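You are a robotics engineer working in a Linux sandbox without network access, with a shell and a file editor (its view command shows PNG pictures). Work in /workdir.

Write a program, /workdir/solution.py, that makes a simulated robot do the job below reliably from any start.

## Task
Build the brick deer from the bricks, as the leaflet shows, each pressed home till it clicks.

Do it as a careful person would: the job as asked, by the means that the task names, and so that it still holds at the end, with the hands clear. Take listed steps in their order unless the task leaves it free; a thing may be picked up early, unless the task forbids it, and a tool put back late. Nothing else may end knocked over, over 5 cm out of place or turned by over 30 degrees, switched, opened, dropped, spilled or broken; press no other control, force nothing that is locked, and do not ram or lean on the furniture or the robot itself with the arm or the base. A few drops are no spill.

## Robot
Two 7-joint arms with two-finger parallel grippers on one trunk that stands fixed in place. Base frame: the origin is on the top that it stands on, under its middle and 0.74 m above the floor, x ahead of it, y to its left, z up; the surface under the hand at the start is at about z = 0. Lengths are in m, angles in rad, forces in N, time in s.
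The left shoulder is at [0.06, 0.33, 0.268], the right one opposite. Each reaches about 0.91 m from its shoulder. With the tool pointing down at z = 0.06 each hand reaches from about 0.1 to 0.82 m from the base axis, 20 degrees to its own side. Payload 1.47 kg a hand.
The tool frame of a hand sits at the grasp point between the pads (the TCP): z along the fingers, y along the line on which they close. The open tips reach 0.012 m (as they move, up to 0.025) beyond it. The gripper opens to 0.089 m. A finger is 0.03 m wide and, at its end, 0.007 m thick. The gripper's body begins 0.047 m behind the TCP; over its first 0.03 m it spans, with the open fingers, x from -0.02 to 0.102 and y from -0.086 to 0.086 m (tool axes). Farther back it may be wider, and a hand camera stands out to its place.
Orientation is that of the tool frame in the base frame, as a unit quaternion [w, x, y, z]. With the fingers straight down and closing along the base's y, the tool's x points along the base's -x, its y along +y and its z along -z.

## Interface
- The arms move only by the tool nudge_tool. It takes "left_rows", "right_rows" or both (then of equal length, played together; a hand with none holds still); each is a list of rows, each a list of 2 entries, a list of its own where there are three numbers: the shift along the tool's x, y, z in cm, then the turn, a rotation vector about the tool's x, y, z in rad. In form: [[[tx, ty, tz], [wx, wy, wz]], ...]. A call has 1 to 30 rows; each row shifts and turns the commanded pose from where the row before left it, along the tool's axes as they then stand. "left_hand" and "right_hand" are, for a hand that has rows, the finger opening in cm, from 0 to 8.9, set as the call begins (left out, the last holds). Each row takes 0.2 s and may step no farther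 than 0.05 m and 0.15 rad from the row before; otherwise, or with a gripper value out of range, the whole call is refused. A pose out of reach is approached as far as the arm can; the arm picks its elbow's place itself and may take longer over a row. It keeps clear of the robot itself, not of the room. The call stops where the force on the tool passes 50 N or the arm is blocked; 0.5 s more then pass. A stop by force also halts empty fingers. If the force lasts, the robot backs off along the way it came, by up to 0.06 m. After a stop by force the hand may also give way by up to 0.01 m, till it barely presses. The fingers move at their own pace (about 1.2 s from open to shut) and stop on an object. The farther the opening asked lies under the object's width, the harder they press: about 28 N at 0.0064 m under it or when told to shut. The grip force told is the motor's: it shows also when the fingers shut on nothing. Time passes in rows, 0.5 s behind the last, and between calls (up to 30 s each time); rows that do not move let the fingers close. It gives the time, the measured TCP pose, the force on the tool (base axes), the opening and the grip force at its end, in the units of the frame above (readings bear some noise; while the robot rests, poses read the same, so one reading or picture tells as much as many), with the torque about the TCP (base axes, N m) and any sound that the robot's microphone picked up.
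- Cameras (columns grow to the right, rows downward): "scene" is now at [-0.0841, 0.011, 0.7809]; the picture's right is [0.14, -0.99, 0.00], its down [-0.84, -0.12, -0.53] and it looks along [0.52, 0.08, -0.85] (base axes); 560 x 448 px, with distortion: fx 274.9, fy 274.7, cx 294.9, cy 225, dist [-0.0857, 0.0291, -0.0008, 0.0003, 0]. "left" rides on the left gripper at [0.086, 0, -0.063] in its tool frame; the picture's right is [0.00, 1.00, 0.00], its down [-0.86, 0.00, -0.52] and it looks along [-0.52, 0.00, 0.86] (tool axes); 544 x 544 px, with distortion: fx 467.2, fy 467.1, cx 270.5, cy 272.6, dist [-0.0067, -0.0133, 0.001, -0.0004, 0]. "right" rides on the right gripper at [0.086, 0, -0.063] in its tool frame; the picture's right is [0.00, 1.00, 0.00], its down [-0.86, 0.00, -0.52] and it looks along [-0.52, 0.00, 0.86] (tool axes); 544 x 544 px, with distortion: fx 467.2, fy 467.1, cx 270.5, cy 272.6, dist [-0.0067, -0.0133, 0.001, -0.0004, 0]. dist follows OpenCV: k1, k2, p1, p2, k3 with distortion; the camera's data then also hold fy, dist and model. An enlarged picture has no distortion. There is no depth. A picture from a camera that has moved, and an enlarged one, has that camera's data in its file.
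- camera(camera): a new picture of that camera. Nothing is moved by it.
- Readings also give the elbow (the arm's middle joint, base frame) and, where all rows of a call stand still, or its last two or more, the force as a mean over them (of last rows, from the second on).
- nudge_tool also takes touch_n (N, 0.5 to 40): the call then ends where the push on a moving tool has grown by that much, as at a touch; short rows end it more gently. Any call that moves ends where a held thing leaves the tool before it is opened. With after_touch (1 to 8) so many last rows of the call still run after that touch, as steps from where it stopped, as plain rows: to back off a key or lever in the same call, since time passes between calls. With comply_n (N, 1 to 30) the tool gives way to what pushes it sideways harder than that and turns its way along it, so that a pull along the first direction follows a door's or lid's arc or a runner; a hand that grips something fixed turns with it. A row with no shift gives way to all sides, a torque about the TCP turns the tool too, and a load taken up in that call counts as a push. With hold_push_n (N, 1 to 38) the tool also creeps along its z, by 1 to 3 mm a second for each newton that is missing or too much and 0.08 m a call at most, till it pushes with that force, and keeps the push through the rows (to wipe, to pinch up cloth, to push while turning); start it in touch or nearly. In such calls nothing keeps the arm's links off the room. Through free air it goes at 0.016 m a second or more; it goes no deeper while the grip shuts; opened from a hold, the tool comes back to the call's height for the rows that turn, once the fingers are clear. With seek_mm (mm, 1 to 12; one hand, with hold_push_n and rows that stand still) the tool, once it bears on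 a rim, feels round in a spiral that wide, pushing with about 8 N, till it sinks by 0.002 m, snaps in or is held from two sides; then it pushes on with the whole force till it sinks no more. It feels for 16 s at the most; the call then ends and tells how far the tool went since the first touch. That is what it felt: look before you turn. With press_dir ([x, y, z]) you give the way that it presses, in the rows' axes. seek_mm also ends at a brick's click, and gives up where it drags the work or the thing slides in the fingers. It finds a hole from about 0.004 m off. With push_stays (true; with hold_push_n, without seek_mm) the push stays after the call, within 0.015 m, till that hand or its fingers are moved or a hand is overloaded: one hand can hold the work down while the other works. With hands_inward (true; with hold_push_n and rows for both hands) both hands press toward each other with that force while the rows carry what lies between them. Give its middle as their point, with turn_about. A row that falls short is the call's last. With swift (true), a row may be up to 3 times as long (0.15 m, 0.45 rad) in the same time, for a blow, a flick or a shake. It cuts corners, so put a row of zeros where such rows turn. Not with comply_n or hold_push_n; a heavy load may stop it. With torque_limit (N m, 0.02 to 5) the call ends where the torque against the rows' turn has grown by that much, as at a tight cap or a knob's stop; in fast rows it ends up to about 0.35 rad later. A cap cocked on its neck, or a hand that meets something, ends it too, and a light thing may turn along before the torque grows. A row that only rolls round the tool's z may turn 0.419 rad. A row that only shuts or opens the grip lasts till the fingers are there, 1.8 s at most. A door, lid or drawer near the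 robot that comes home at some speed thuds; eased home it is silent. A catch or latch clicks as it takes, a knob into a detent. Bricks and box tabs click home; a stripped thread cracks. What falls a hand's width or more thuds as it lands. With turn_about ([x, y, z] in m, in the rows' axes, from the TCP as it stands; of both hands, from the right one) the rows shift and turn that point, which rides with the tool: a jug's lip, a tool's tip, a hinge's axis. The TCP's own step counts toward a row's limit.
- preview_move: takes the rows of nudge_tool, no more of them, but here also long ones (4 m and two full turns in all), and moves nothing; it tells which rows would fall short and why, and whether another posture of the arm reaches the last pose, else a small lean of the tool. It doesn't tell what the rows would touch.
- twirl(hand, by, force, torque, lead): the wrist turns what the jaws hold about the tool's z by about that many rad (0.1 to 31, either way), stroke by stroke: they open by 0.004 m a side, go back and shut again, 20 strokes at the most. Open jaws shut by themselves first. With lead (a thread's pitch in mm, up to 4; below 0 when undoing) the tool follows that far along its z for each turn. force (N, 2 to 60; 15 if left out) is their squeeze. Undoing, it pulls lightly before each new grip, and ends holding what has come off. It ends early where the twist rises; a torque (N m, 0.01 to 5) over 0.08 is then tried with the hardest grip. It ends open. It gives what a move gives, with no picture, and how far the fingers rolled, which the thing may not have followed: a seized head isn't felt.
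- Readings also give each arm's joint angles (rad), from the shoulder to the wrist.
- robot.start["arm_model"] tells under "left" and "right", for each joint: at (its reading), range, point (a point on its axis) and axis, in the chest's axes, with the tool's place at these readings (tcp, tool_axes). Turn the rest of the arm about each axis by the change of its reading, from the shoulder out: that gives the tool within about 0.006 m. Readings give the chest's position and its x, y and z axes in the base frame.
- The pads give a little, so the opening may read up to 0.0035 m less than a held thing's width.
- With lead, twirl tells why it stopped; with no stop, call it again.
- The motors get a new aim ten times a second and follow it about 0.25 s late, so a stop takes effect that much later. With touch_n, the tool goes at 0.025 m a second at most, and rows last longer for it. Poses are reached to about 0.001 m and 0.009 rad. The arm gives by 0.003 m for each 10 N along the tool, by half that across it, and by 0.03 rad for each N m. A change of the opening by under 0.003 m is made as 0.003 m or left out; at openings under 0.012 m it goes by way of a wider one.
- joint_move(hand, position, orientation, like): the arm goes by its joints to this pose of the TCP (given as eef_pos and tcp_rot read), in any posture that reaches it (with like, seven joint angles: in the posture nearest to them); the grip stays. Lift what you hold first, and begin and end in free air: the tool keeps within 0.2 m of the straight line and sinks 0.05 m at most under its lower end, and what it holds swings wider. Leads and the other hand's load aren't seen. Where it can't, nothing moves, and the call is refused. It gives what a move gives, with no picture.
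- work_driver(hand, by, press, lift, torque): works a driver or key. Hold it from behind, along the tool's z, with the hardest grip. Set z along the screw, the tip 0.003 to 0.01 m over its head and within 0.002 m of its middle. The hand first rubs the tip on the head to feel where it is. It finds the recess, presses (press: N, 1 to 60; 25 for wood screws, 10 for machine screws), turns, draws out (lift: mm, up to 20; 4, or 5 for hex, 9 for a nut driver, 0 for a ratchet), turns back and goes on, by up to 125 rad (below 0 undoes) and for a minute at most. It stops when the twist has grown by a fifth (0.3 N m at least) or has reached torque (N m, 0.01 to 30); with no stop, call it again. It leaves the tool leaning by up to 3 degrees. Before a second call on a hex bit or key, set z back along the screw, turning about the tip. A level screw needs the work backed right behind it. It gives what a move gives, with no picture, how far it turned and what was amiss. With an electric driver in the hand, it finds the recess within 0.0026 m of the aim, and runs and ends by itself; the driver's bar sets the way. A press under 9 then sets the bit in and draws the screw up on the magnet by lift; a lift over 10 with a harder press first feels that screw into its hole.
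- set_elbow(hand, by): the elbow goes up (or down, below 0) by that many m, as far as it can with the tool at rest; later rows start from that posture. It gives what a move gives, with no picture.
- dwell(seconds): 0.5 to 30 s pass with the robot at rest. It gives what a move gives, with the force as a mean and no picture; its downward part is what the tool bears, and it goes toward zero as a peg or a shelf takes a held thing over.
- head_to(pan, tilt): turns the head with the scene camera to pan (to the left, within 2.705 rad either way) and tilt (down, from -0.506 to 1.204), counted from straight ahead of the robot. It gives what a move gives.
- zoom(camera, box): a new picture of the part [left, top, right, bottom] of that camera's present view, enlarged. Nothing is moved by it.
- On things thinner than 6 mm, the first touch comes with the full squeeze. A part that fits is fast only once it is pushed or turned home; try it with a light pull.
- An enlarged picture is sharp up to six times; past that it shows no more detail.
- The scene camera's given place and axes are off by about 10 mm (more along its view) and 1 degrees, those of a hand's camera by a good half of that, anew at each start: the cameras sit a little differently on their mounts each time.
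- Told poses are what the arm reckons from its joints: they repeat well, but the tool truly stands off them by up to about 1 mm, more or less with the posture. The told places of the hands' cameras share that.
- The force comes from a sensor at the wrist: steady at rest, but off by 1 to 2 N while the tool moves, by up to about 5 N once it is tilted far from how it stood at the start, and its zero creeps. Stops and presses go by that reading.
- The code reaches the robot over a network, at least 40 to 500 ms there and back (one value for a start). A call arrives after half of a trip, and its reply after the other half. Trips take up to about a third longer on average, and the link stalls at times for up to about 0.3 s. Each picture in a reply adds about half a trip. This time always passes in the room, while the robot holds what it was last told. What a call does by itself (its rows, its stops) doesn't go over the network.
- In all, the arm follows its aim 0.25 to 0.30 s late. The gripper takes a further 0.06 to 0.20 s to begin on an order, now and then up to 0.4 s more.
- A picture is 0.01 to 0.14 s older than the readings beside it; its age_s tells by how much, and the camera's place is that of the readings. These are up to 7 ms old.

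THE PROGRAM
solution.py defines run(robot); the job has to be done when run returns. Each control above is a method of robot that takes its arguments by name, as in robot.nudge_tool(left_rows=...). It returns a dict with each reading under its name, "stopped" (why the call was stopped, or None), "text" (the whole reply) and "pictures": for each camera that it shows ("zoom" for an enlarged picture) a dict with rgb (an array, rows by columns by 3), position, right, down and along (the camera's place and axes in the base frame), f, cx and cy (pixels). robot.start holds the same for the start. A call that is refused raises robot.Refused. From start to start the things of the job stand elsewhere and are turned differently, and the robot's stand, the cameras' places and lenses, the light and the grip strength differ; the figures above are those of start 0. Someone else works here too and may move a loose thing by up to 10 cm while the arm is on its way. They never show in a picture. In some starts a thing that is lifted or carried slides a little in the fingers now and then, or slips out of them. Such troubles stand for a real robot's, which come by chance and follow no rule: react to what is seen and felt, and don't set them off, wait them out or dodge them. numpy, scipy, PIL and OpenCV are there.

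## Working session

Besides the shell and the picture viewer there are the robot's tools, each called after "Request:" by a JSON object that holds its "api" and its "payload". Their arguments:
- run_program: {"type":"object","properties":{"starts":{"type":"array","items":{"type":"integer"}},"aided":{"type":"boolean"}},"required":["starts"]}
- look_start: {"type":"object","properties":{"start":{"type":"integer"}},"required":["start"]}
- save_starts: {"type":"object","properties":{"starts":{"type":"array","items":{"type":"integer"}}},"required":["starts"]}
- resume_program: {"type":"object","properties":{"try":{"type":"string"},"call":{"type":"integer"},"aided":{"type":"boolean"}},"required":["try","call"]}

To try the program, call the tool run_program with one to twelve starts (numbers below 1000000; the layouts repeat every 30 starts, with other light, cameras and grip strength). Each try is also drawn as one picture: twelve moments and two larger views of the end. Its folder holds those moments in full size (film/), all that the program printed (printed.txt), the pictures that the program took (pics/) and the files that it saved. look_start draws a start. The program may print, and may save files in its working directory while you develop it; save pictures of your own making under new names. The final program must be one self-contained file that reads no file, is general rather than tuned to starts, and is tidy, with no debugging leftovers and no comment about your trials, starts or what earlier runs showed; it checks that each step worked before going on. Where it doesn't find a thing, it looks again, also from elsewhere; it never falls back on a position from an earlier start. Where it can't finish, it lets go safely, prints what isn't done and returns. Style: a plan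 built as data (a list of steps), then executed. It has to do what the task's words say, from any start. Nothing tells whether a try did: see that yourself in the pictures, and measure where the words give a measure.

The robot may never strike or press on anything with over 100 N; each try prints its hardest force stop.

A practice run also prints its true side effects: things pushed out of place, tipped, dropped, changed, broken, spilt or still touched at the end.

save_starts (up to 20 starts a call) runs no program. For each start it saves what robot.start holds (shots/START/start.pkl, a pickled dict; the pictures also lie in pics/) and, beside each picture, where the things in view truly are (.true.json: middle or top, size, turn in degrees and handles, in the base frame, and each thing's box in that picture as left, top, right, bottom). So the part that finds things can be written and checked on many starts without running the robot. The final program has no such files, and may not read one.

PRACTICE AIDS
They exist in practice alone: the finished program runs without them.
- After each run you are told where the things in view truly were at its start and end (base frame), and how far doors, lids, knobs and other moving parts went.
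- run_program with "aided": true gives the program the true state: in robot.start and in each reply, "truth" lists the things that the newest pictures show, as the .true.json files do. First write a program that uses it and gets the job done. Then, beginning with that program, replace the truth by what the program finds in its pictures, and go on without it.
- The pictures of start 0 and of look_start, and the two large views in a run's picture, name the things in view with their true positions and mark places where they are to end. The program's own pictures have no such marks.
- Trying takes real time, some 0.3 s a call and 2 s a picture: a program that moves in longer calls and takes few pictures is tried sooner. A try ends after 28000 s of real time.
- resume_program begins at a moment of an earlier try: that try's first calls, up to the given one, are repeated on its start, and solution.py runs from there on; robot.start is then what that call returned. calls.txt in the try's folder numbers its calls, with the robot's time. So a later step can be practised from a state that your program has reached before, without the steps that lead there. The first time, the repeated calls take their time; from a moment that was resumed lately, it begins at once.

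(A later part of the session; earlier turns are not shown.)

```bash
cd /workdir && cat src/10_base.py src/15_plan.py src/20_solids.py src/30_vision.py
```

```text
"""Builds the brick deer of the leaflet on its base plate."""

import itertools
from collections import Counter, namedtuple

import cv2
import numpy as np
from scipy.ndimage import binary_fill_holes
from scipy.optimize import least_squares
from scipy.sparse.csgraph import dijkstra
from scipy.spatial.transform import Rotation

PITCH = 0.016
BRICK = 0.0192
PLATE = 0.0064
STUD_HEIGHT = 0.00415
STUD_RADIUS = 0.0046
BORE_RADIUS = 0.00292
PLAY = 0.00025
SLOPE_LIP = 0.004


# ---------------------------------------------------------------- poses

def pose(position=(0, 0, 0), turn=(0, 0, 0)):
    """A 4x4 pose from a position and a rotation vector."""
    result = np.eye(4)
    result[:3, :3] = cv2.Rodrigues(np.array(turn, float))[0]
    result[:3, 3] = position
    return result


def flat(x, y, yaw, z=0.0):
    return pose((x, y, z), (0, 0, yaw))


def inverse(frame):
    result = np.eye(4)
    result[:3, :3] = frame[:3, :3].T
    result[:3, 3] = -frame[:3, :3].T @ frame[:3, 3]
    return result


def apply(frame, points):
    return np.asarray(points) @ frame[:3, :3].T + frame[:3, 3]


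def turn_of(frame):
    return Rotation.from_matrix(frame[..., :3, :3]).as_rotvec()


def yaw_of(frame):
    return np.arctan2(frame[1, 0], frame[0, 0])


def levelled(frame):
    return flat(frame[0, 3], frame[1, 3], yaw_of(frame))


def raised(frame, height):
    return pose((0, 0, height)) @ frame


def gap(first, second):
    """Distance and angle between two poses."""
    step = inverse(first) @ second
    return np.linalg.norm(step[:3, 3]), np.linalg.norm(turn_of(step))


def unit(vectors):
    return vectors / np.maximum(np.linalg.norm(vectors, axis=-1, keepdims=True), 1e-12)


def nearest(frames, frame):
    """The one of these poses that is turned least against a given one."""
    return max(frames, key=lambda other: (other[:3, :3] * frame[:3, :3]).sum())
# ---------------------------------------------------------------- the plan

# The leaflet's steps: the brick, its middle on the base plate (in studs; x runs from the tail to the head),
# the height of its underside (in plates), whether it lies crosswise, and how many studs it is pressed onto.
Step = namedtuple("Step", "name kind x y level crosswise studs")
PLAN = [
    Step("hind hoof", "black 2x2", -2, 0, 1, False, 4),
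    Step("front hoof", "black 2x2", 2, 0, 1, False, 4),
    Step("hind leg", "brown 2x2", -2, 0, 4, False, 4),
    Step("front leg", "brown 2x2", 2, 0, 4, False, 4),
    Step("body", "brown 2x6", 0, 0, 7, False, 8),
    Step("tail", "white slope", -2, 0, 10, False, 4),
    Step("chest", "white 2x2", 2, 0, 10, False, 4),
    Step("neck", "brown 2x2", 2, 0, 13, False, 4),
    Step("head", "brown 2x3", 2.5, 0, 16, False, 4),
    Step("brow", "brown 2x4 plate", 2, 0, 19, True, 4),
    Step("right antler's stem", "beige 1x2", 2, -1.5, 20, False, 2),
    Step("left antler's stem", "beige 1x2", 2, 1.5, 20, False, 2),
    Step("right antler's top", "beige 1x4 plate", 2, -1.5, 23, False, 2),
    Step("left antler's top", "beige 1x4 plate", 2, 1.5, 23, False, 2),
]

# If a joint was heard to come apart, the finished deer is pressed once more from the top: the step whose brick
# is pressed, the spot (as above), the force, and the fingers' opening (one finger on each antler).
Firming = namedtuple("Firming", "step x y level force opening")
FIRMINGS = [
    Firming(PLAN[5], -2.5, 0, 13, 20, 0.0),
    Firming(PLAN[13], 2, 0, 24, 25, 0.041),
]


def seat_of(step):
    """Where a step's brick belongs, in the base plate's frame."""
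    return flat(step.x * PITCH, step.y * PITCH, step.crosswise * np.pi / 2, step.level * PLATE)
# ---------------------------------------------------------------- solids

class Solid:
    """A convex (x, z) profile drawn out along y, with hollow studs on it and points along its edges."""

    def __init__(self, profile, width, studs=(), spacing=0.002):
        profile = np.array(profile, float)
        count = len(profile)
        self.corners = np.array([(x, side * width / 2, z) for side in (-1, 1) for x, z in profile])
        self.studs = np.array(studs, float).reshape(-1, 3)
        sides = unit(np.roll(profile, -1, 0) - profile)
        self.normals = np.array([(dz, 0, -dx) for dx, dz in sides] + [(0, 1, 0), (0, -1, 0)], float)
        self.offsets = (self.corners @ self.normals.T).max(0)
        self.low, self.high = self.corners.min(0), self.corners.max(0)
        self.size = self.high - self.low
        self.middle = (self.low + self.high) / 2
        pairs = [(i, i + count) for i in range(count)]
        pairs += [(i + k, (i + 1) % count + k) for i in range(count) for k in (0, count)]
        points, tangents = [], []
        for a, b in self.corners[np.array(pairs)]:
            steps = max(int(np.linalg.norm(b - a) / spacing), 2)
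            points.append(a + np.outer((np.arange(steps) + 0.5) / steps, b - a))
            tangents.append(np.tile(unit(b - a), (steps, 1)))
        straight = sum(map(len, points))
        hull = [self.corners]
        for stud in self.studs:
            for radius in (BORE_RADIUS, STUD_RADIUS):
                steps = max(int(6 * radius / spacing), 6)
                angle = (np.arange(steps) + 0.5) * 2 * np.pi / steps
                ring = np.c_[np.cos(angle), np.sin(angle), 0 * angle]
                points.append(stud + radius * ring + (0, 0, STUD_HEIGHT))
                tangents.append(np.cross((0, 0, 1), ring))
            hull.append(points[-1])
        self.points, self.tangents, self.hull = np.vstack(points), np.vstack(tangents), np.vstack(hull)
        self.on_stud = np.arange(len(self.points)) >= straight

    def hides(self, eye, points):
        """Which of the points are hidden from the eye (all in the solid's own frame)."""
        rays = eye - points
        rays = unit(rays)
        reach = np.linalg.norm(eye - points, axis=1)
        room = self.offsets - 0.00005 - points @ self.normals.T
        rate = rays @ self.normals.T
        cut = room / np.where(np.abs(rate) < 1e-9, 1e-9, rate)
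        enter = np.where(rate <= -1e-9, cut, 0).max(1)
        leave = np.minimum(np.where(rate > -1e-9, cut, np.inf).min(1), reach)
        hidden = leave > np.maximum(enter, 0)
        if len(self.studs):
            rise = np.where(np.abs(rays[:, 2]) < 1e-6, 1e-6, rays[:, 2])
            ends = (self.high[2] + np.array([[0], [STUD_HEIGHT - 0.0002]]) - points[:, 2]) / rise
            first, last = np.maximum(ends.min(0), 0), ends.max(0)
            test = np.flatnonzero(~hidden & (last > 0))
            apart = self.studs[None, :, :2] - points[test, None, :2]
            way = rays[test, None, :2]
            closest = (apart * way).sum(2) / np.maximum((way * way).sum(2), 1e-9)
            closest = np.clip(closest, first[test, None], last[test, None])
            hidden[test] = (np.linalg.norm(apart - closest[..., None] * way, axis=2) < STUD_RADIUS + 0.0003).any(1)
        return hidden


def block(length, width, height, studs=(), spacing=0.002):
    half = length / 2
    return Solid([(-half, 0), (half, 0), (half, height), (-half, height)], width, studs, spacing)


def studded(columns, rows, height, spacing=0.002):
    studs = [((i - (columns - 1) / 2) * PITCH, (j - (rows - 1) / 2) * PITCH, height)
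             for i in range(columns) for j in range(rows)]
    return block(columns * PITCH - 2 * PLAY, rows * PITCH - 2 * PLAY, height, studs, spacing)


def sloped():
    half = PITCH - PLAY
    profile = [(-half, 0), (half, 0), (half, SLOPE_LIP), (0, BRICK), (-half, BRICK)]
    return Solid(profile, 2 * half, [(-PITCH / 2, side * PITCH / 2, BRICK) for side in (-1, 1)])


Body = namedtuple("Body", "solid pose")
Kind = namedtuple("Kind", "solid colour symmetry")

BASE = studded(10, 6, PLATE, 0.003)
TWO_BY_TWO = studded(2, 2, BRICK)
KINDS = {
    "black 2x2": Kind(TWO_BY_TWO, "black", 4),
    "brown 2x2": Kind(TWO_BY_TWO, "brown", 4),
    "white 2x2": Kind(TWO_BY_TWO, "white", 4),
    "white slope": Kind(sloped(), "white", 1),
    "brown 2x3": Kind(studded(3, 2, BRICK), "brown", 2),
    "brown 2x6": Kind(studded(6, 2, BRICK), "brown", 2),
    "brown 2x4 plate": Kind(studded(4, 2, PLATE), "brown", 2),
    "beige 1x2": Kind(studded(2, 1, BRICK), "beige", 2),
    "beige 1x4 plate": Kind(studded(4, 1, PLATE), "beige", 2),
}


def finger_reach(opening):
    """How far the fingertips stand beyond the TCP; they swing on 55 mm links."""
    return np.sqrt(0.055 ** 2 - (opening / 2 - 0.009) ** 2) - 0.03


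PAD = block(0.031, 0.008, 0.07, spacing=0.05)
RIB = block(0.02, 0.015, 0.06, spacing=0.05)
KNUCKLE = block(0.03, 0.05, 0.05, spacing=0.05)


def fingers(tool, opening):
    """The fingers as bodies, for what they hide from a camera."""
    bodies = []
    for side in (-1, 1):
        for solid, behind in ((PAD, 0.0), (RIB, 0.009), (KNUCKLE, 0.036)):
            place = (0, side * (opening + solid.size[1]) / 2, finger_reach(opening) - behind - solid.size[2])
            bodies.append(Body(solid, tool @ pose(place)))
    return bodies


def moved(frame, bodies):
    return [Body(body.solid, frame @ body.pose) for body in bodies]


def hidden_by(bodies, eye, points):
    hidden = np.zeros(len(points), bool)
    for body in bodies:
        back = inverse(body.pose)
        rest = np.flatnonzero(~hidden)
        hidden[rest] = body.solid.hides(apply(back, eye), apply(back, points[rest]))
    return hidden
# ---------------------------------------------------------------- pictures and edge fitting

def told_pose(picture):
    frame = np.eye(4)
    axes = np.c_[picture["right"], picture["down"], picture["along"]]
    frame[:3, :3] = Rotation.from_matrix(axes).as_matrix()
    frame[:3, 3] = picture["position"]
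    return frame


class Camera:
    """A pinhole camera at a place."""

    def __init__(self, picture, frame):
        self.f = picture["f"]
        self.centre = np.array([picture["cx"], picture["cy"]])
        self.shape = np.array(np.shape(picture["rgb"])[1::-1])
        self.pose = frame

    @property
    def eye(self):
        return self.pose[:3, 3]

    def project(self, points):
        local = (points - self.eye) @ self.pose[:3, :3]
        return self.centre + self.f * local[..., :2] / np.maximum(local[..., 2:], 1e-3)

    def rays(self, pixels):
        return (np.asarray(pixels, float) - self.centre) / self.f @ self.pose[:3, :2].T + self.pose[:3, 2]

    def ground(self, pixels, height=0.0):
        """Where the rays of these pixels meet a level plane."""
        rays = self.rays(pixels)
        return self.eye + rays * (height - self.eye[2]) / np.minimum(rays[..., 2:], -1e-3)

    def pixels(self, step=1):
        return np.dstack(np.meshgrid(*(np.arange((step - 1) / 2, size, step) for size in self.shape)))

    def shows(self, pixels, margin=3):
        return ((pixels >= margin) & (pixels <= self.shape - 1 - margin)).all(-1)

    def scale(self, point):
        """Pixels to the metre at this point."""
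        return self.f / np.maximum((point - self.eye) @ self.pose[:3, 2], 0.02)

    def normals(self, points, tangents):
        along = unit(self.project(points + 1e-4 * tangents) - self.project(points))
        return np.stack([-along[..., 1], along[..., 0]], -1)

    def meets(self, balls, rays):
        """Which of these rays run into any of the balls."""
        apart = balls[:, :3] - self.eye
        spare = (apart ** 2).sum(1) - balls[:, 3] ** 2
        return (unit(rays) @ apart[spare > 0].T > np.sqrt(spare[spare > 0])).any(-1)

    def mask(self, bodies=(), balls=None):
        """The pixels that show any of these bodies or balls."""
        mask = np.zeros(self.shape[::-1], np.uint8)
        if balls is not None:
            coarse = self.meets(balls, self.rays(self.pixels(4))).astype(np.uint8)
            mask = cv2.resize(coarse, mask.shape[::-1], interpolation=cv2.INTER_NEAREST)
        for body in bodies:
            points = apply(body.pose, np.vstack([body.solid.hull, body.solid.points]))
            points = points[(points - self.eye) @ self.pose[:3, 2] > 0.015]
            if len(points) > 2:
                cv2.fillConvexPoly(mask, cv2.convexHull(np.round(self.project(points)).astype(np.int32)), 1)
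        return mask > 0


class View(Camera):
    """A picture without distortion, with its camera and its edge strengths."""

    def __init__(self, picture, correction=np.eye(4), tint=1.0):
        self.told = told_pose(picture)
        super().__init__(picture, self.told @ correction)
        self.rgb = np.asarray(picture["rgb"])
        if picture.get("dist") is not None:
            lens = np.array([[self.f, 0, picture["cx"]], [0, picture["fy"], picture["cy"]], [0, 0, 1]])
            ideal = np.array([[self.f, 0, picture["cx"]], [0, self.f, picture["cy"]], [0, 0, 1]])
            maps = cv2.initUndistortRectifyMap(lens, np.array(picture["dist"], float), None, ideal,
                                               self.rgb.shape[1::-1], cv2.CV_32FC1)
            self.rgb = cv2.remap(self.rgb, *maps, cv2.INTER_CUBIC, borderMode=cv2.BORDER_REPLICATE)
        self.smooth = cv2.GaussianBlur(np.float32(self.rgb / tint), (0, 0), 0.8)
        across = cv2.Scharr(self.smooth, -1, 1, 0, scale=1 / 32)
        down = cv2.Scharr(self.smooth, -1, 0, 1, scale=1 / 32)
        self.tensor = np.dstack([(across * across).sum(2), (across * down).sum(2), (down * down).sum(2)])
        self.slope = np.sqrt(self.tensor[..., 0] + self.tensor[..., 2])
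        self.noise = max(float(np.percentile(self.slope, 35)), 0.4)
        self.blocked = np.zeros(self.slope.shape, bool)

    def clear(self, pixels, margin=3):
        """Which of these pixels are in the picture and not blocked."""
        columns, rows = np.moveaxis(np.clip(np.round(pixels), 0, self.shape - 1).astype(int), -1, 0)
        return self.shows(pixels, margin) & ~self.blocked[rows, columns]

    def greenness(self):
        red, green, blue = np.moveaxis(self.smooth, -1, 0)
        return (green - np.maximum(red, blue)) / (green + 15)

    def edge_strength(self, pixels, normals):
        """Strength of an edge across these normals, in units of the picture's grain."""
        xx, xy, yy = np.moveaxis(sample(self.tensor, pixels), -1, 0)
        across = xx * normals[..., 0] ** 2 + 2 * xy * normals[..., 0] * normals[..., 1] + yy * normals[..., 1] ** 2
        return np.sqrt(np.maximum(across - 2 * (xx + yy - across), 0)) / self.noise


def sample(image, pixels):
    listed = pixels.reshape(-1, 2).astype(np.float32)
    padded = np.zeros((len(listed) // 1024 + 1, 1024, 2), np.float32)
    padded.reshape(-1, 2)[:len(listed)] = listed
    values = cv2.remap(image, padded, None, cv2.INTER_LINEAR)
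    return values.reshape(-1, *image.shape[2:])[:len(listed)].reshape(pixels.shape[:-1] + image.shape[2:])


def grown(mask, margin):
    size = 2 * int(round(margin)) + 1
    return cv2.dilate(mask.astype(np.uint8), cv2.getStructuringElement(cv2.MORPH_ELLIPSE, (size, size))) > 0


def blobs(mask, least):
    """The pixel lists of a mask's connected parts, largest first."""
    count, labels, facts, _ = cv2.connectedComponentsWithStats(mask.astype(np.uint8))
    order = [i for i in np.argsort(-facts[:, cv2.CC_STAT_AREA]) if i and facts[i, cv2.CC_STAT_AREA] >= least]
    return [np.argwhere(labels == i)[:, ::-1] for i in order]


NEAR_EDGE = 0.0012
Outline = namedtuple("Outline", "points tangents owner on_stud")
Matches = namedtuple("Matches", "points normals targets weights")
Fit = namedtuple("Fit", "pose support outline agrees")


def outline(view, model, frame, covers=()):
    """The model's edge points that the view shows, in the model's frame."""
    points = np.vstack([apply(body.pose, body.solid.points) for body in model])
    tangents = np.vstack([body.solid.tangents @ body.pose[:3, :3].T for body in model])
    owner = np.concatenate([np.full(len(body.solid.points), i) for i, body in enumerate(model)])
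    on_stud = np.concatenate([body.solid.on_stud for body in model])
    placed = apply(frame, points)
    end_on = np.abs((unit(placed - view.eye) * (tangents @ frame[:3, :3].T)).sum(1)) > 0.97
    keep = np.flatnonzero(view.clear(view.project(placed), 4) & ~end_on)
    keep = keep[~hidden_by(moved(frame, model) + list(covers), view.eye, placed[keep])]
    return Outline(points[keep], tangents[keep], owner[keep], on_stud[keep])


def match_edges(view, lines, frame, reach):
    """For each outline point, the likeliest edge within reach pixels along its normal."""
    placed = apply(frame, lines.points)
    pixels = view.project(placed)
    normals = view.normals(placed, lines.tangents @ frame[:3, :3].T)
    steps = np.arange(-np.ceil(reach) - 1, np.ceil(reach) + 2)
    tangents = normals[:, None, ::-1] * (1, -1)
    probes = pixels[:, None] + steps[:, None] * normals[:, None]
    strength = sum(view.edge_strength(probes + side * tangents, normals[:, None]) for side in (-1.5, 0, 1.5)) / 3
    inner = strength[:, 1:-1]
    peak = (inner >= strength[:, :-2]) & (inner > strength[:, 2:]) & (inner > 1.5)
    clarity = inner ** 2 / (inner ** 2 + 12)
    best = (peak * clarity * inner ** 0.25 * np.exp(-(steps[1:-1] / reach) ** 2)).argmax(1)
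    rows = np.arange(len(best))
    before, here, after = (strength[rows, best + k] for k in range(3))
    shift = steps[best + 1] + 0.5 * (before - after) / np.minimum(before - 2 * here + after, -1e-6) * peak[rows, best]
    return Matches(lines.points, normals, (normals * pixels).sum(1) + shift, peak[rows, best] * clarity[rows, best])


def misses(view, matches, frame):
    return (view.project(apply(frame, matches.points)) * matches.normals).sum(1) - matches.targets


def best_shift(view, lines, frame, reach, step):
    """The pose, shifted by up to reach along its x and y, in which an outline lies best on the edges."""
    count = int(reach / step) + 1
    shifts = np.array(list(itertools.product(*[np.linspace(-reach, reach, 2 * count + 1)] * 2, [0])))
    some = slice(None, None, len(lines.points) // 400 + 1)
    placed = apply(frame, lines.points[some])
    normals = view.normals(placed, lines.tangents[some] @ frame[:3, :3].T)
    strength = view.edge_strength(view.project(placed + (shifts @ frame[:3, :3].T)[:, None]), normals) ** 2
    weights = np.where(lines.on_stud[some], 1.0, 2.0)
    return frame @ pose(shifts[(strength / (strength + 20) @ weights).argmax()])


def fit(view, model, guess, freedom, reach, covers=()):
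    """Moves a model onto the picture's edges.

    freedom: how far (m, rad) it is expected to be from the guess along and about its own axes;
    reach: how far (m) from their places its edges are first looked for.
    """
    stiffness = np.diag(np.maximum(freedom, 1e-7) ** -2.0)
    scale = view.scale(apply(guess, apply(model[-1].pose, model[-1].solid.middle)))
    finest = max(2.0, 0.0004 * scale)
    if reach > NEAR_EDGE:
        lines = outline(view, model, guess, covers)
        guess = best_shift(view, lines, guess, reach, max(2 / scale, reach / 16)) if len(lines.points) else guess
    frame, change = guess, np.zeros(6)
    widths = np.geomspace(max(min(reach, NEAR_EDGE) * scale, finest), finest, 5)
    for stage, width in enumerate(widths):
        if stage % 2 == 0:
            lines = outline(view, model, frame, covers)
            if len(lines.points) < 12:
                return Fit(guess, 0.0, lines, np.zeros(len(lines.points)))
        matches = match_edges(view, lines, frame, width)
        for tolerance in (1.2 * width, 0.9 * width, 0.7 * width):
            error = misses(view, matches, frame)
            nudged = [misses(view, matches, frame @ pose(step[:3], step[3:])) for step in 1e-5 * np.eye(6)]
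            slopes = (np.transpose(nudged) - error[:, None]) / 1e-5
            weights = matches.weights * np.maximum(1 - (error / tolerance) ** 2, 0) ** 2 / width ** 2
            change -= np.linalg.solve(slopes.T @ (weights[:, None] * slopes) + stiffness,
                                      slopes.T @ (weights * error) + stiffness @ change)
            frame = guess @ pose(change[:3], change[3:])
    agrees = matches.weights * np.exp(-(misses(view, matches, frame) / (0.7 * finest)) ** 2)
    return Fit(frame, float(agrees.mean()), lines, agrees)
```

```bash
cd /workdir && cat src/40_arms.py src/45_rig.py src/50_room.py
```

```text
# ---------------------------------------------------------------- the arms

# Balls that cover an upright arm: link, then x, y (towards the other arm) and z from the shoulder, and radius.
LINK_BALLS = np.array([
    (0, 0, 0, -0.265, 0.06), (0, 0, 0, -0.2, 0.05), (0, 0, 0, -0.14, 0.05), (0, 0, 0, -0.07, 0.05),
    (0, 0, 0, 0, 0.055), (1, 0, 0.075, 0, 0.052), (1, 0, 0.08, 0.06, 0.048), (1, 0, 0.075, 0.135, 0.05),
    (1, 0, 0, 0.135, 0.052), (1, 0, 0, 0.19, 0.048), (2, 0.02, 0, 0.245, 0.05), (2, 0.0525, 0, 0.293, 0.052),
    (3, 0.0525, -0.072, 0.293, 0.048), (3, 0.015, -0.072, 0.345, 0.045), (3, -0.025, -0.07, 0.4, 0.047),
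    (3, -0.025, 0, 0.41, 0.045), (3, -0.025, 0, 0.47, 0.042), (4, -0.025, -0.005, 0.52, 0.042),
    (4, -0.025, -0.045, 0.575, 0.038), (4, -0.025, -0.055, 0.6355, 0.04), (5, -0.025, 0, 0.6355, 0.043),
    (5, -0.065, 0, 0.635, 0.043), (5, -0.101, 0, 0.63, 0.045), (5, -0.101, 0, 0.69, 0.042)])
TRUNK_BALLS = slice(0, 10)
OUTER_BALLS = slice(19, None)
SWIVELS = (0.0, -0.35, 0.35, -0.7, 0.7, -1.1, 1.1)
WRIST_REACH = 0.725
JOINT_STIFFNESS = np.array((1500, 1500, 1000, 1000, 1000, 800, 800))
PARKED = (-0.04, -0.42, 0.3, 1.28, 0.14, 2.2)


def downward(point, yaw, lean=0.0):
    """A tool pose with the fingers down and the camera towards yaw; lean tips the fingers to the camera's side."""
    return flat(point[0], point[1], yaw, point[2]) @ pose(turn=(np.pi, 0, 0)) @ pose(turn=(0, lean, 0))


def hand_balls(opening):
    """Balls (x, y, z, radius in the tool frame) that cover the gripper, its fingers and its camera."""
    half, tip = opening / 2, finger_reach(opening)
    balls = [(0, 0, -0.14, 0.042), (0.086, 0, -0.066, 0.022), (0.07, 0, -0.095, 0.016), (0.05, 0, -0.125, 0.016)]
    for side in (-1, 1):
        balls += [(0, side * 0.018, -0.1, 0.04), (0, side * 0.02, -0.066, 0.024),
                  (0, side * (half + 0.022), tip - 0.07, 0.022), (0, side * (half + 0.014), tip - 0.048, 0.016),
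                  (0, side * (half + 0.008), tip - 0.03, 0.008), (0, side * (half + 0.007), tip - 0.019, 0.007)]
        balls += [(x, side * (half + 0.004), tip - back, 0.004)
                  for x in (-0.011, -0.004, 0.004, 0.011) for back in (0.004, 0.012, 0.022)]
    return np.array(balls)


def solid_balls(body):
    """Balls that fill a brick."""
    radius = min(body.solid.size.min(), PITCH) / 2
    spans = [np.linspace(low + radius, high - radius, int(round((high - low) / PITCH + 0.1)) or 1)
             for low, high in zip(body.solid.low, body.solid.high)]
    centres = apply(body.pose, list(itertools.product(*spans)))
    return np.c_[centres, np.full(len(centres), radius + 0.003)]


class Arm:
    """Kinematics of one arm, for many postures at once, and what is known of its state."""

    def __init__(self, name, start):
        model, chest = start["arm_model"][name], np.array(start["chest position"])
        self.name = name
        self.side = 1 if name == "left" else -1
        self.axes, self.points = unit(np.array(model["axis"])), np.array(model["point"]) + chest
        upright = self.frames(-np.array([model["at"]]))[0]
        self.axes = np.einsum("nij,nj->ni", upright[:, :3, :3], self.axes)
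        self.points = np.einsum("nij,nj->ni", upright[:, :3, :3], self.points) + upright[:, :3, 3]
        tool = pose(np.array(model["tcp"]) + chest)
        tool[:3, :3] = Rotation.from_matrix(np.transpose(model["tool_axes"])).as_matrix()
        self.tip = upright[-1] @ tool
        self.shoulder = self.points[0]
        self.limits = np.array(model["range"]) + np.outer((0.08, 0.08, 0.08, 0.05, 0.08, 0.08, 0.15), (1, -1))
        self.limits[3, 0] = 0.56
        self.read(start)
        self.lens = start["pictures"][name]
        self.mount = inverse(self.tool) @ told_pose(self.lens)
        self.correction = np.eye(4)
        self.tint = np.ones(3)
        self.ordered = np.zeros(6)
        self.held = None

    def read(self, reply):
        w, x, y, z = reply[self.name + "_tcp_rot"]
        self.tool = pose(reply[self.name + "_eef_pos"], Rotation.from_quat((x, y, z, w)).as_rotvec())
        self.joints = np.array(reply[self.name + "_joint angles"])
        self.opening = float(np.clip(reply[self.name + "_gripper_width"], 0, 0.089))
        self.force = np.array(reply[self.name + "_wrist_force"])

    def lead(self):
        """How far the small shifts that were ordered have run ahead of the tool, but for a constant."""
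        return self.ordered - np.r_[self.tool[:3, 3], 0, 0, 0]

    def frames(self, joints):
        result = np.zeros((len(joints), 7, 4, 4))
        result[..., 3, 3] = 1
        skew = np.cross(np.eye(3)[None], self.axes[:, None])
        sine, cosine = np.sin(joints)[..., None, None], np.cos(joints)[..., None, None]
        result[..., :3, :3] = np.eye(3) + sine * skew + (1 - cosine) * (skew @ skew)
        result[..., :3, 3] = self.points - np.einsum("nkij,kj->nki", result[..., :3, :3], self.points)
        for i in range(1, 7):
            result[:, i] = result[:, i - 1] @ result[:, i]
        return result

    def tools(self, joints):
        return self.frames(joints)[:, -1] @ self.tip

    def rates(self, frames):
        """How the tool shifts and turns with each joint."""
        axes = np.einsum("nkij,kj->nki", frames[..., :3, :3], self.axes)
        points = np.einsum("nkij,kj->nki", frames[..., :3, :3], self.points) + frames[..., :3, 3]
        return np.concatenate([np.cross(axes, (frames[:, -1:] @ self.tip)[..., :3, 3] - points), axes], 2)

    def give(self, force):
        """The shift and turn by which the tool gives way to a force."""
        rates = self.rates(self.frames(self.joints[None]))[0]
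        return (rates[:, :3] @ force / JOINT_STIFFNESS) @ rates

    def converge(self, joints, goals, rounds, keep_swivel=False):
        """Steps towards the goals with the least joint motion, as the robot does; also tells which arrived."""
        for count in range(rounds + 1):
            frames = self.frames(joints)
            tools = frames[:, -1] @ self.tip
            twist = goals[:, :3, :3] @ tools[:, :3, :3].transpose(0, 2, 1)
            error = np.c_[goals[:, :3, 3] - tools[:, :3, 3], 0.3 * turn_of(twist)]
            remaining = np.abs(error).max(1)
            if count == rounds or remaining.max() < 1e-5:
                break
            rates = self.rates(frames) * (1, 1, 1, 0.3, 0.3, 0.3)
            if keep_swivel:
                rates[:, 2] = 0
            damping = (1e-6 + 0.02 * np.minimum(remaining, 0.1))[:, None, None] * np.eye(6)
            step = (rates @ np.linalg.solve(rates.transpose(0, 2, 1) @ rates + damping, error[..., None]))[..., 0]
            joints = joints + step * np.minimum(1, 0.5 / np.maximum(np.abs(step).max(1, keepdims=True), 1e-9))
            joints[:, :6] = np.clip(joints[:, :6], *self.limits[:6].T)
        return joints, (remaining < 3e-4) & (np.abs(joints[:, 6]) < self.limits[6, 1])

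    def wrists(self, goals):
        return goals[:, :3, 3] - 0.247 * goals[:, :3, 2] - self.shoulder

    def postures(self, goals, swivels=SWIVELS):
        """Elbow-up postures that reach the goals, and the goal that each belongs to."""
        goals = np.array(goals).reshape(-1, 4, 4)
        wrists = self.wrists(goals)
        which = np.repeat(np.flatnonzero(np.linalg.norm(wrists, axis=1) < WRIST_REACH), len(swivels))
        if not len(which):
            return np.zeros((0, 7)), which
        joints = np.tile((0.0, 0.1, 0.0, 1.9, 0.0, 1.0, 0.0), (len(which), 1))
        joints[:, 2] = np.resize(swivels, len(which))
        joints[:, 0] = np.arctan2(wrists[which, 1], wrists[which, 0]) * self.axes[0, 2] - joints[:, 2]
        rest = self.tools(joints)[:, :3, :3].transpose(0, 2, 1) @ goals[which, :3, :3]
        joints[:, 6] = np.arctan2(rest[:, 1, 0] - rest[:, 0, 1], rest[:, 0, 0] + rest[:, 1, 1]) * self.axes[6, 2]
        joints, _ = self.converge(joints, goals[which], 22, True)
        joints[:, 6] = (joints[:, 6] + np.pi) % (2 * np.pi) - np.pi
        joints, arrived = self.converge(joints, goals[which], 0, True)
        return joints[arrived], which[arrived]

    def balls(self, joints, opening, held=None):
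        """Centres (postures x balls x 3) and radii of the balls that cover the arm and what it holds."""
        frames = self.frames(joints)
        links = frames[:, LINK_BALLS[:, 0].astype(int)]
        upright = self.shoulder + LINK_BALLS[:, 1:4] * (1, -self.side, 1)
        arm = np.einsum("nkij,kj->nki", links[..., :3, :3], upright) + links[..., :3, 3]
        local = hand_balls(opening) if held is None else np.vstack([hand_balls(opening), solid_balls(held)])
        tools = frames[:, -1] @ self.tip
        hand = local[:, :3] @ tools[:, :3, :3].transpose(0, 2, 1) + tools[:, None, :3, 3]
        return np.concatenate([arm, hand], 1), np.r_[LINK_BALLS[:, 4], local[:, 3]]

    def parked(self):
        return np.r_[PARKED, np.clip(self.joints[6], *self.limits[6])]

    def cover(self, joints, margin):
        centres, radii = self.balls(joints[None], self.opening, self.held)
        return np.c_[centres[0], radii + margin]

    def camera(self, tool):
        return Camera(self.lens, tool @ self.mount @ self.correction)

    def facing(self, target, distance, yaw, lean):
        """A tool pose from which the hand's camera has the target in the middle of its picture."""
        tool = downward((0, 0, 0), yaw, lean)
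        return pose(target - apply(tool @ self.mount, (0, 0, distance))) @ tool

    def strain(self, joints):
        """How awkward postures are: swivelled, or near the end of a joint's range."""
        spare = np.minimum(joints - self.limits[:, 0], self.limits[:, 1] - joints)
        return 0.3 * np.abs(joints[:, 2]) + 4 * np.maximum(0.3 - spare, 0).sum(1)

    def effort(self, first, second):
        return np.linalg.norm((second - first) * (1.5, 1.5, 1, 1, 0.6, 0.6, 0.4), axis=-1)


# ---------------------------------------------------------------- keeping clear of things

Box = namedtuple("Box", "pose half margin")

ROOM_LOW, ROOM_HIGH = np.array((-0.36, -0.85, -1.0)), np.array((1.1, 0.85, 0.95))
TRAVEL_CLEARANCE = 0.008


def head_post(pan):
    """Boxes and balls that cover the post, which turns with the head."""
    frame = flat(0, 0, pan)
    boxes = [Box(frame @ pose((0, 0, 0.03)), (0.046, 0.046, 0.03), 0.006),
             Box(frame @ pose((0, 0, 0.107)), (0.092, 0.024, 0.018), 0.008)]
    pole = np.linspace((0.01, 0, 0.1, 0.035), (-0.16, 0, 0.7, 0.035), 16)
    balls = np.vstack([pole, (-0.13, 0, 0.8, 0.14)])
    return boxes, np.c_[apply(frame, balls[:, :3]), balls[:, 3]]


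def box_around(body, margin=0.001):
    low, high = body.solid.hull.min(0), body.solid.hull.max(0)
    return Box(body.pose @ pose((low + high) / 2), (high - low) / 2, margin)


def box_distance(box, points):
    beyond = np.abs(apply(inverse(box.pose), points)) - box.half
    return np.linalg.norm(np.maximum(beyond, 0), axis=-1) + np.minimum(beyond.max(-1), 0) - box.margin


class Space:
    """What one arm has to keep clear of, with a given opening and load."""

    def __init__(self, arm, boxes, balls, opening, held=None):
        self.arm, self.opening, self.held = arm, opening, held
        self.boxes, self.balls = boxes, balls

    def clearance(self, joints):
        """The least distance from anything, up to 5 cm, for each posture; that of the fingers counts fourfold."""
        centres, radii = self.arm.balls(joints, self.opening, self.held)
        trunk, outer = centres[:, TRUNK_BALLS], centres[:, OUTER_BALLS]
        own = np.linalg.norm(outer[:, :, None] - trunk[:, None], axis=3) - radii[OUTER_BALLS, None] - radii[TRUNK_BALLS]
        centres, radii = centres[:, 5:], radii[5:]
        fine = radii < 0.012
        room = np.minimum(centres - ROOM_LOW, ROOM_HIGH - centres).min(2)
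        room = np.minimum(room, centres[..., 2] + np.where(fine, 0.01, -0.002)) - radii
        points, sizes, room = centres.reshape(-1, 3), np.tile(radii, len(joints)), np.minimum(room, 0.05).ravel()
        for box in self.boxes:
            span = np.linalg.norm(box.half) + box.margin + 0.11
            near = np.flatnonzero(((points - box.pose[:3, 3]) ** 2).sum(1) < span ** 2)
            room[near] = np.minimum(room[near], box_distance(box, points[near]) - sizes[near])
        balls = self.balls[:, :3]
        apart = np.sqrt(np.maximum((points ** 2).sum(1)[:, None] + (balls ** 2).sum(1) - 2 * points @ balls.T, 0))
        room = np.minimum(room, (apart - self.balls[:, 3]).min(1) - sizes).reshape(len(joints), -1)
        return np.minimum((room * np.where(fine, 4, 1)).min(1), own.min((1, 2)) - 0.015)

    def glide(self, joints, goals):
        """Follows straight moves of the tool: the postures at their ends and the least clearance on the way."""
        if not len(joints):
            return joints, np.zeros(0)
        starts, room = self.arm.tools(joints), self.clearance(joints)
        shifts = goals[:, :3, 3] - starts[:, :3, 3]
        turns = turn_of(goals[:, :3, :3] @ starts[:, :3, :3].transpose(0, 2, 1))
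        steps = int(max(np.linalg.norm(shifts, axis=1).max() / 0.012, np.linalg.norm(turns, axis=1).max() / 0.1)) + 1
        joints = joints.copy()
        for part in np.linspace(0, 1, steps + 1)[1:]:
            going = np.flatnonzero(room > 0)
            if not len(going):
                break
            between = starts[going].copy()
            between[:, :3, :3] = Rotation.from_rotvec(part * turns[going]).as_matrix() @ between[:, :3, :3]
            between[:, :3, 3] += part * shifts[going]
            joints[going], arrived = self.arm.converge(joints[going], between, 4)
            room[going] = np.where(arrived, np.minimum(room[going], self.clearance(joints[going])), -1)
        return joints, room

    def joins(self, first, second):
        """Whether a straight move of the joints is clear; from a tight spot it must not get any tighter."""
        steps = int(np.abs((second - first) * (1.5, 1.5, 1, 1, 0.6, 0.6, 0.3)).max() / 0.03) + 3
        path = np.linspace(first, second, steps)
        wanted = min(TRAVEL_CLEARANCE, self.clearance(path[[0, -1]]).min() - 0.001)
        return self.clearance(path[2::5]).min() > wanted and self.clearance(path).min() > wanted

    def route(self, first, last, attempt=0):
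        """Postures to go through from one posture to another, or None."""
        if self.joins(first, last):
            return [last]
        ends = np.array([first, last])
        nodes = [ends]
        for height in (0.04, 0.1, 0.2, 0.3):
            tools = raised(self.arm.tools(ends), height)
            nodes += [self.arm.converge(ends, tools, 12)[0], self.arm.converge(ends, tools, 12, True)[0]]
        chance = np.random.default_rng(attempt)
        blend = first + chance.random((260, 1)) * (last - first)
        spread = chance.normal(size=(260, 7)) * chance.uniform(0.1, 0.7 + 0.2 * attempt, (260, 1))
        nodes = np.clip(np.vstack(nodes + [blend + spread * (1, 1, 0.7, 1, 0.5, 1, 1)]), *self.arm.limits.T)
        usable = (self.clearance(nodes) > TRAVEL_CLEARANCE + 0.003) & (self.arm.tools(nodes)[:, 2, 2] < -0.3)
        nodes = np.vstack([ends, nodes[2:][usable[2:]]])
        costs = self.arm.effort(nodes[:, None], nodes[None]) + 0.4
        costs[0, 1] = costs[1, 0] = 0
        checked = set()
        for _ in range(250):
            before = dijkstra(costs, indices=0, return_predecessors=True)[1]
            chain = [1]
            while before[chain[0]] >= 0:
                chain.insert(0, before[chain[0]])
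            if chain[0] != 0:
                break
            for a, b in zip(chain, chain[1:]):
                if (a, b) not in checked and not self.joins(nodes[a], nodes[b]):
                    costs[a, b] = costs[b, a] = 0
                    break
                checked.add((a, b))
            else:
                return list(nodes[chain[1:]])
        return None
# ---------------------------------------------------------------- the robot's controls

STILL = [[0.0, 0.0, 0.0], [0.0, 0.0, 0.0]]
WIDE_OPEN = 0.089


class Setback(Exception):
    """Something did not go as planned; the step may be tried again."""


class BaseMoved(Setback):
    """The base plate has to be found again."""


class Rig:
    """Calls the robot's controls and keeps the arms' state up to date."""

    def __init__(self, robot):
        self.robot = robot
        self.arms = [Arm(name, robot.start) for name in ("left", "right")]
        self.pan, self.tilt = robot.start["head pan, tilt"]
        self.clicks = self.pops = 0
        self.calls = 0  #dev

    def other(self, arm):
        return self.arms[1 - self.arms.index(arm)]

    def call(self, control, **arguments):
        try:
            reply = getattr(self.robot, control)(**arguments)
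        except self.robot.Refused as refusal:
            raise Setback(f"{control} was refused: {refusal}") from refusal
        self.calls += 1  #dev
        for arm in self.arms:
            arm.read(reply)
        self.pan, self.tilt = reply["head pan, tilt"]
        heard = " ".join(line for line in reply["text"].splitlines() if line.startswith("heard"))
        self.clicks += heard.count("click")
        self.pops += heard.count("pop")
        log("   HEARD", self.calls, control, reply["stopped"], [line for line in reply["text"].split("\n") if "heard" in line]) if "heard" in reply["text"] or reply["stopped"] else 0  #dev
        return reply

    def play(self, arm, rows, opening=None, **options):
        if opening is not None:
            options[arm.name + "_hand"] = float(np.clip(100 * opening, 0, 100 * WIDE_OPEN))
        return self.call("nudge_tool", **{arm.name + "_rows": rows}, **options)

    def glide(self, arm, goal, step=0.04, rest=2, **options):
        """Moves the tool in a straight line."""
        distance, angle = gap(arm.tool, goal)
        count = min(int(max(distance / step, angle / 0.12)) + 1, 30 - rest)
        turn = turn_of(inverse(arm.tool) @ goal) / count
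        shift = 100 * (goal[:3, 3] - arm.tool[:3, 3]) / count
        rows = [[((arm.tool @ pose(turn=i * turn))[:3, :3].T @ shift).tolist(), turn.tolist()] for i in range(count)]
        return self.play(arm, rows + [STILL] * rest, **options)

    def shift(self, arm, shift, turn=(0, 0, 0), step=0.002, **options):
        """Shifts and turns the tool a little, in the base's axes."""
        goal = pose(turn=turn) @ arm.tool
        goal[:3, 3] = arm.tool[:3, 3] + shift
        arm.ordered = arm.ordered + np.r_[shift, turn]
        return self.glide(arm, goal, step, **options)

    def bear(self, arm, spot, change):
        """Changes the force on the tool while it stays over a spot; the arm would else give way sideways."""
        give = arm.give(change)
        return self.shift(arm, (spot - arm.tool[:3, 3]) * (0.5, 0.5, 0) - give[:3], -give[3:], 0.001)

    def set_fingers(self, arm, opening):
        return self.play(arm, [STILL] * 2, opening)

    def swing(self, arm, joints):
        """Moves the joints in a straight line, in pieces short enough for the robot to keep to it."""
        pieces = int(np.abs(joints - arm.joints)[:6].max() / 1.0) + 1
        for posture in np.linspace(arm.joints, joints, pieces + 1)[1:]:
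            tool = arm.tools(posture[None])[0]
            x, y, z, w = Rotation.from_matrix(tool[:3, :3]).as_quat().tolist()
            reply = self.call("joint_move", hand=arm.name, position=tool[:3, 3].tolist(), orientation=[w, x, y, z],
                              like=posture.tolist())
            if reply["stopped"]:
                raise Setback(f"the {arm.name} arm was stopped: {reply['stopped']}")

    def picture(self, camera, box=None):
        self.calls += 1  #dev
        dump(self)  #dev
        if box is None:
            return self.robot.camera(camera=camera)["pictures"][camera]
        return self.robot.zoom(camera=camera, box=[int(edge) for edge in box])["pictures"]["zoom"]

    def look(self, arm, box=None):
        return View(self.picture(arm.name, box), arm.correction, arm.tint)
# ---------------------------------------------------------------- finding the leaflet, the wall, the cup and the base

# The leaflet's frame stands on the table under its middle, with x towards the wall.
LEAFLET = Solid([(-0.0945, 0), (0.0965, 0), (0.055, 0.263)], 0.416, spacing=0.008)
SHEET = pose((-0.0945, 0, 0), (0, 0.5169, 0))
SHEET_GREENS = [(0.148, 0.218), (0.048, 0.207), (-0.052, 0.205), (-0.149, 0.203), (0.151, 0.117), (-0.037, 0.033),
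                (-0.117, 0.055), (-0.15, 0.07), (-0.15, 0.024)]
WALL_BEHIND_LEAFLET = 0.11


def on_sheet(places):
    return apply(SHEET, np.c_[np.zeros(len(places)), places])


def flat_grid(frame, xs, ys, yaws):
    turns = np.array([flat(0, 0, yaw) for yaw in yaws])
    frames = np.tile(turns, (len(xs) * len(ys), 1, 1))
    frames[:, :2, 3] = np.repeat(list(itertools.product(xs, ys)), len(yaws), 0)
    return frame @ frames


def spread(frames, points):
    return points @ frames[:, :3, :3].transpose(0, 2, 1) + frames[:, None, :3, 3]


def edge_scores(view, frames, points, tangents):
    """How well each placing of an outline lies on the picture's edges, from -1 to 1; hidden parts count as 0."""
    placed = spread(frames, points)
    pixels = view.project(placed)
    strength = view.edge_strength(pixels, view.normals(placed, tangents @ frames[:, :3, :3].transpose(0, 2, 1)))
    return ((strength - 2) / (strength + 2) * view.clear(pixels)).mean(1)


def find_leaflet(view):
    """The leaflet's pose by its print, its green pictures and its border, and its score."""
    grey = view.smooth.mean(2)
    printed = cv2.GaussianBlur(np.minimum(view.slope / (cv2.blur(grey, (9, 9)) + 10), 0.15), (0, 0), 3)
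    paper = cv2.GaussianBlur(cv2.dilate(grey, np.ones((3, 3))), (0, 0), 2) / np.median(grey[~view.blocked])
    inked = np.minimum(printed / 0.08, 1) * np.clip(paper, 0, 1) - 0.4
    green = np.clip(cv2.GaussianBlur(np.clip(view.greenness(), 0, 0.1), (0, 0), 2.5) / 0.04, 0, 1)
    inked, green = (np.float32(layer * ~view.blocked) for layer in (inked, green))
    inside = on_sheet(list(itertools.product(np.linspace(-0.185, 0.185, 8), np.linspace(0.025, 0.27, 5))))
    around = on_sheet([(y, z) for y in np.linspace(-0.2, 0.2, 5) for z in (-0.045, 0.34)]
                      + [(y, z) for y in (-0.25, 0.25) for z in np.linspace(0.02, 0.28, 4)])

    def likeness(frames):
        return (sample(inked, view.project(spread(frames, inside))).mean(1)
                - 0.5 * sample(inked, view.project(spread(frames, around))).mean(1)
                + 0.4 * sample(green, view.project(spread(frames, on_sheet(SHEET_GREENS)))).mean(1))

    frames = flat_grid(np.eye(4), np.arange(-0.2, 0.95, 0.03), np.arange(-0.75, 0.76, 0.03), np.arange(42) * np.pi / 21)
    frames = frames[(unit(frames[:, :3, 3]) * frames[:, :3, 0]).sum(1) > 0.3]
    scores = np.concatenate([likeness(part) for part in np.array_split(frames, 8)])
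    return settle_leaflet(view, frames[scores.argmax()], 0.18, likeness)


def settle_leaflet(view, frame, turn, likeness=lambda frames: 0):
    """Searches about a pose for the one whose border lies best on the edges; gives it and its score."""
    for share in (1, 0.25):
        lines = outline(view, [Body(LEAFLET, np.eye(4))], frame)
        front = np.flatnonzero(np.abs(apply(inverse(SHEET), lines.points)[:, 0]) < 0.002)[::2]
        if len(front) < 10:
            return frame, 0.0
        shifts = share * np.linspace(-0.036, 0.036, 25)
        frames = flat_grid(frame, shifts, shifts, share * np.linspace(-turn, turn, 15))
        scores = likeness(frames) + edge_scores(view, frames, lines.points[front], lines.tangents[front])
        frame = frames[scores.argmax()]
    return frame, scores.max()


def find_wall(view, leaflet):
    """The foot of the wall behind the leaflet; it runs as the table's front edge and its ends do."""
    along = np.linspace(-0.5, 0.5, 60)[:, None]
    front = flat_grid(np.eye(4), np.arange(-0.9, -0.6, 0.003), [0], [0])
    ends = [flat_grid(np.eye(4), [-0.35], side * np.arange(0.48, 0.84, 0.003), [np.pi / 2]) for side in (-1, 1)]

    def straightness(turn):
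        return sum(edge_scores(view, leaflet @ flat(0, 0, turn) @ frames, along * (0, length, 0),
                               np.tile((0, 1.0, 0), (len(along), 1))).max()
                   for frames, length in ((front, 1.1), (ends[0], 0.7), (ends[1], 0.7)))

    turn = max(np.radians(np.arange(-16, 16.1, 0.5)), key=straightness)
    return leaflet @ flat(0, 0, turn) @ pose((WALL_BEHIND_LEAFLET, 0, 0))


def table_tint(view, bare):
    """The camera's colour cast, taken from the grey table."""
    colour = np.median(view.rgb[bare], axis=0) + 1
    return colour / colour.mean()


def find_cups(view, allowed):
    """The places of yellow things that are bigger than a brick."""
    red, green, blue = np.moveaxis(view.smooth, -1, 0)
    yellow = allowed & (green > 2.2 * blue + 10) & (red > green) & (red < 1.6 * green)
    places = [view.ground(blob.mean(0), 0.055) for blob in blobs(yellow, 40)]
    return [flat(x, y, 0) for x, y, _ in places]


def find_base(view, allowed):
    """A rough pose of the green base plate and whether the view shows all of it, or None."""
    green = cv2.morphologyEx(np.uint8(allowed & (view.greenness() > 0.07)), cv2.MORPH_OPEN, np.ones((3, 3)))
    parts = [view.ground(blob, PLATE)[:, :2] for blob in blobs(green, 30)]
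    if not parts:
        return None
    points = np.vstack([part for part in parts if np.linalg.norm(part.mean(0) - parts[0].mean(0)) < 0.13])
    (x, y), sides, angle = cv2.minAreaRect(np.float32(1000 * points))
    if max(sides) < 50:
        return None
    whole = 148 < max(sides) < 180 and 86 < min(sides) < 115
    return flat(x / 1000, y / 1000, np.radians(angle + 90 * (sides[1] > sides[0]))), whole


def mount_correction(sightings, frame):
    """How a hand's camera sits off its told place, from the told poses and the base as seen from each of them.

    Also gives the base's pose, and the worst misfit in units of what is to be expected.
    """

    def errors(values):
        correction, base = pose(values[:3], values[3:6]), frame @ flat(*values[6:])
        result = [values[:3] / (0.007, 0.007, 0.012), values[3:6] / 0.012]
        for told, seen in sightings:
            off = inverse(base) @ told @ correction @ seen
            result += [off[:3, 3] / 0.001, turn_of(off) / 0.005]
        return np.concatenate(result)

    solved = least_squares(errors, np.zeros(9), x_scale=0.01)
    return pose(solved.x[:3], solved.x[3:6]), frame @ flat(*solved.x[6:]), np.abs(solved.fun[6:]).max()
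```

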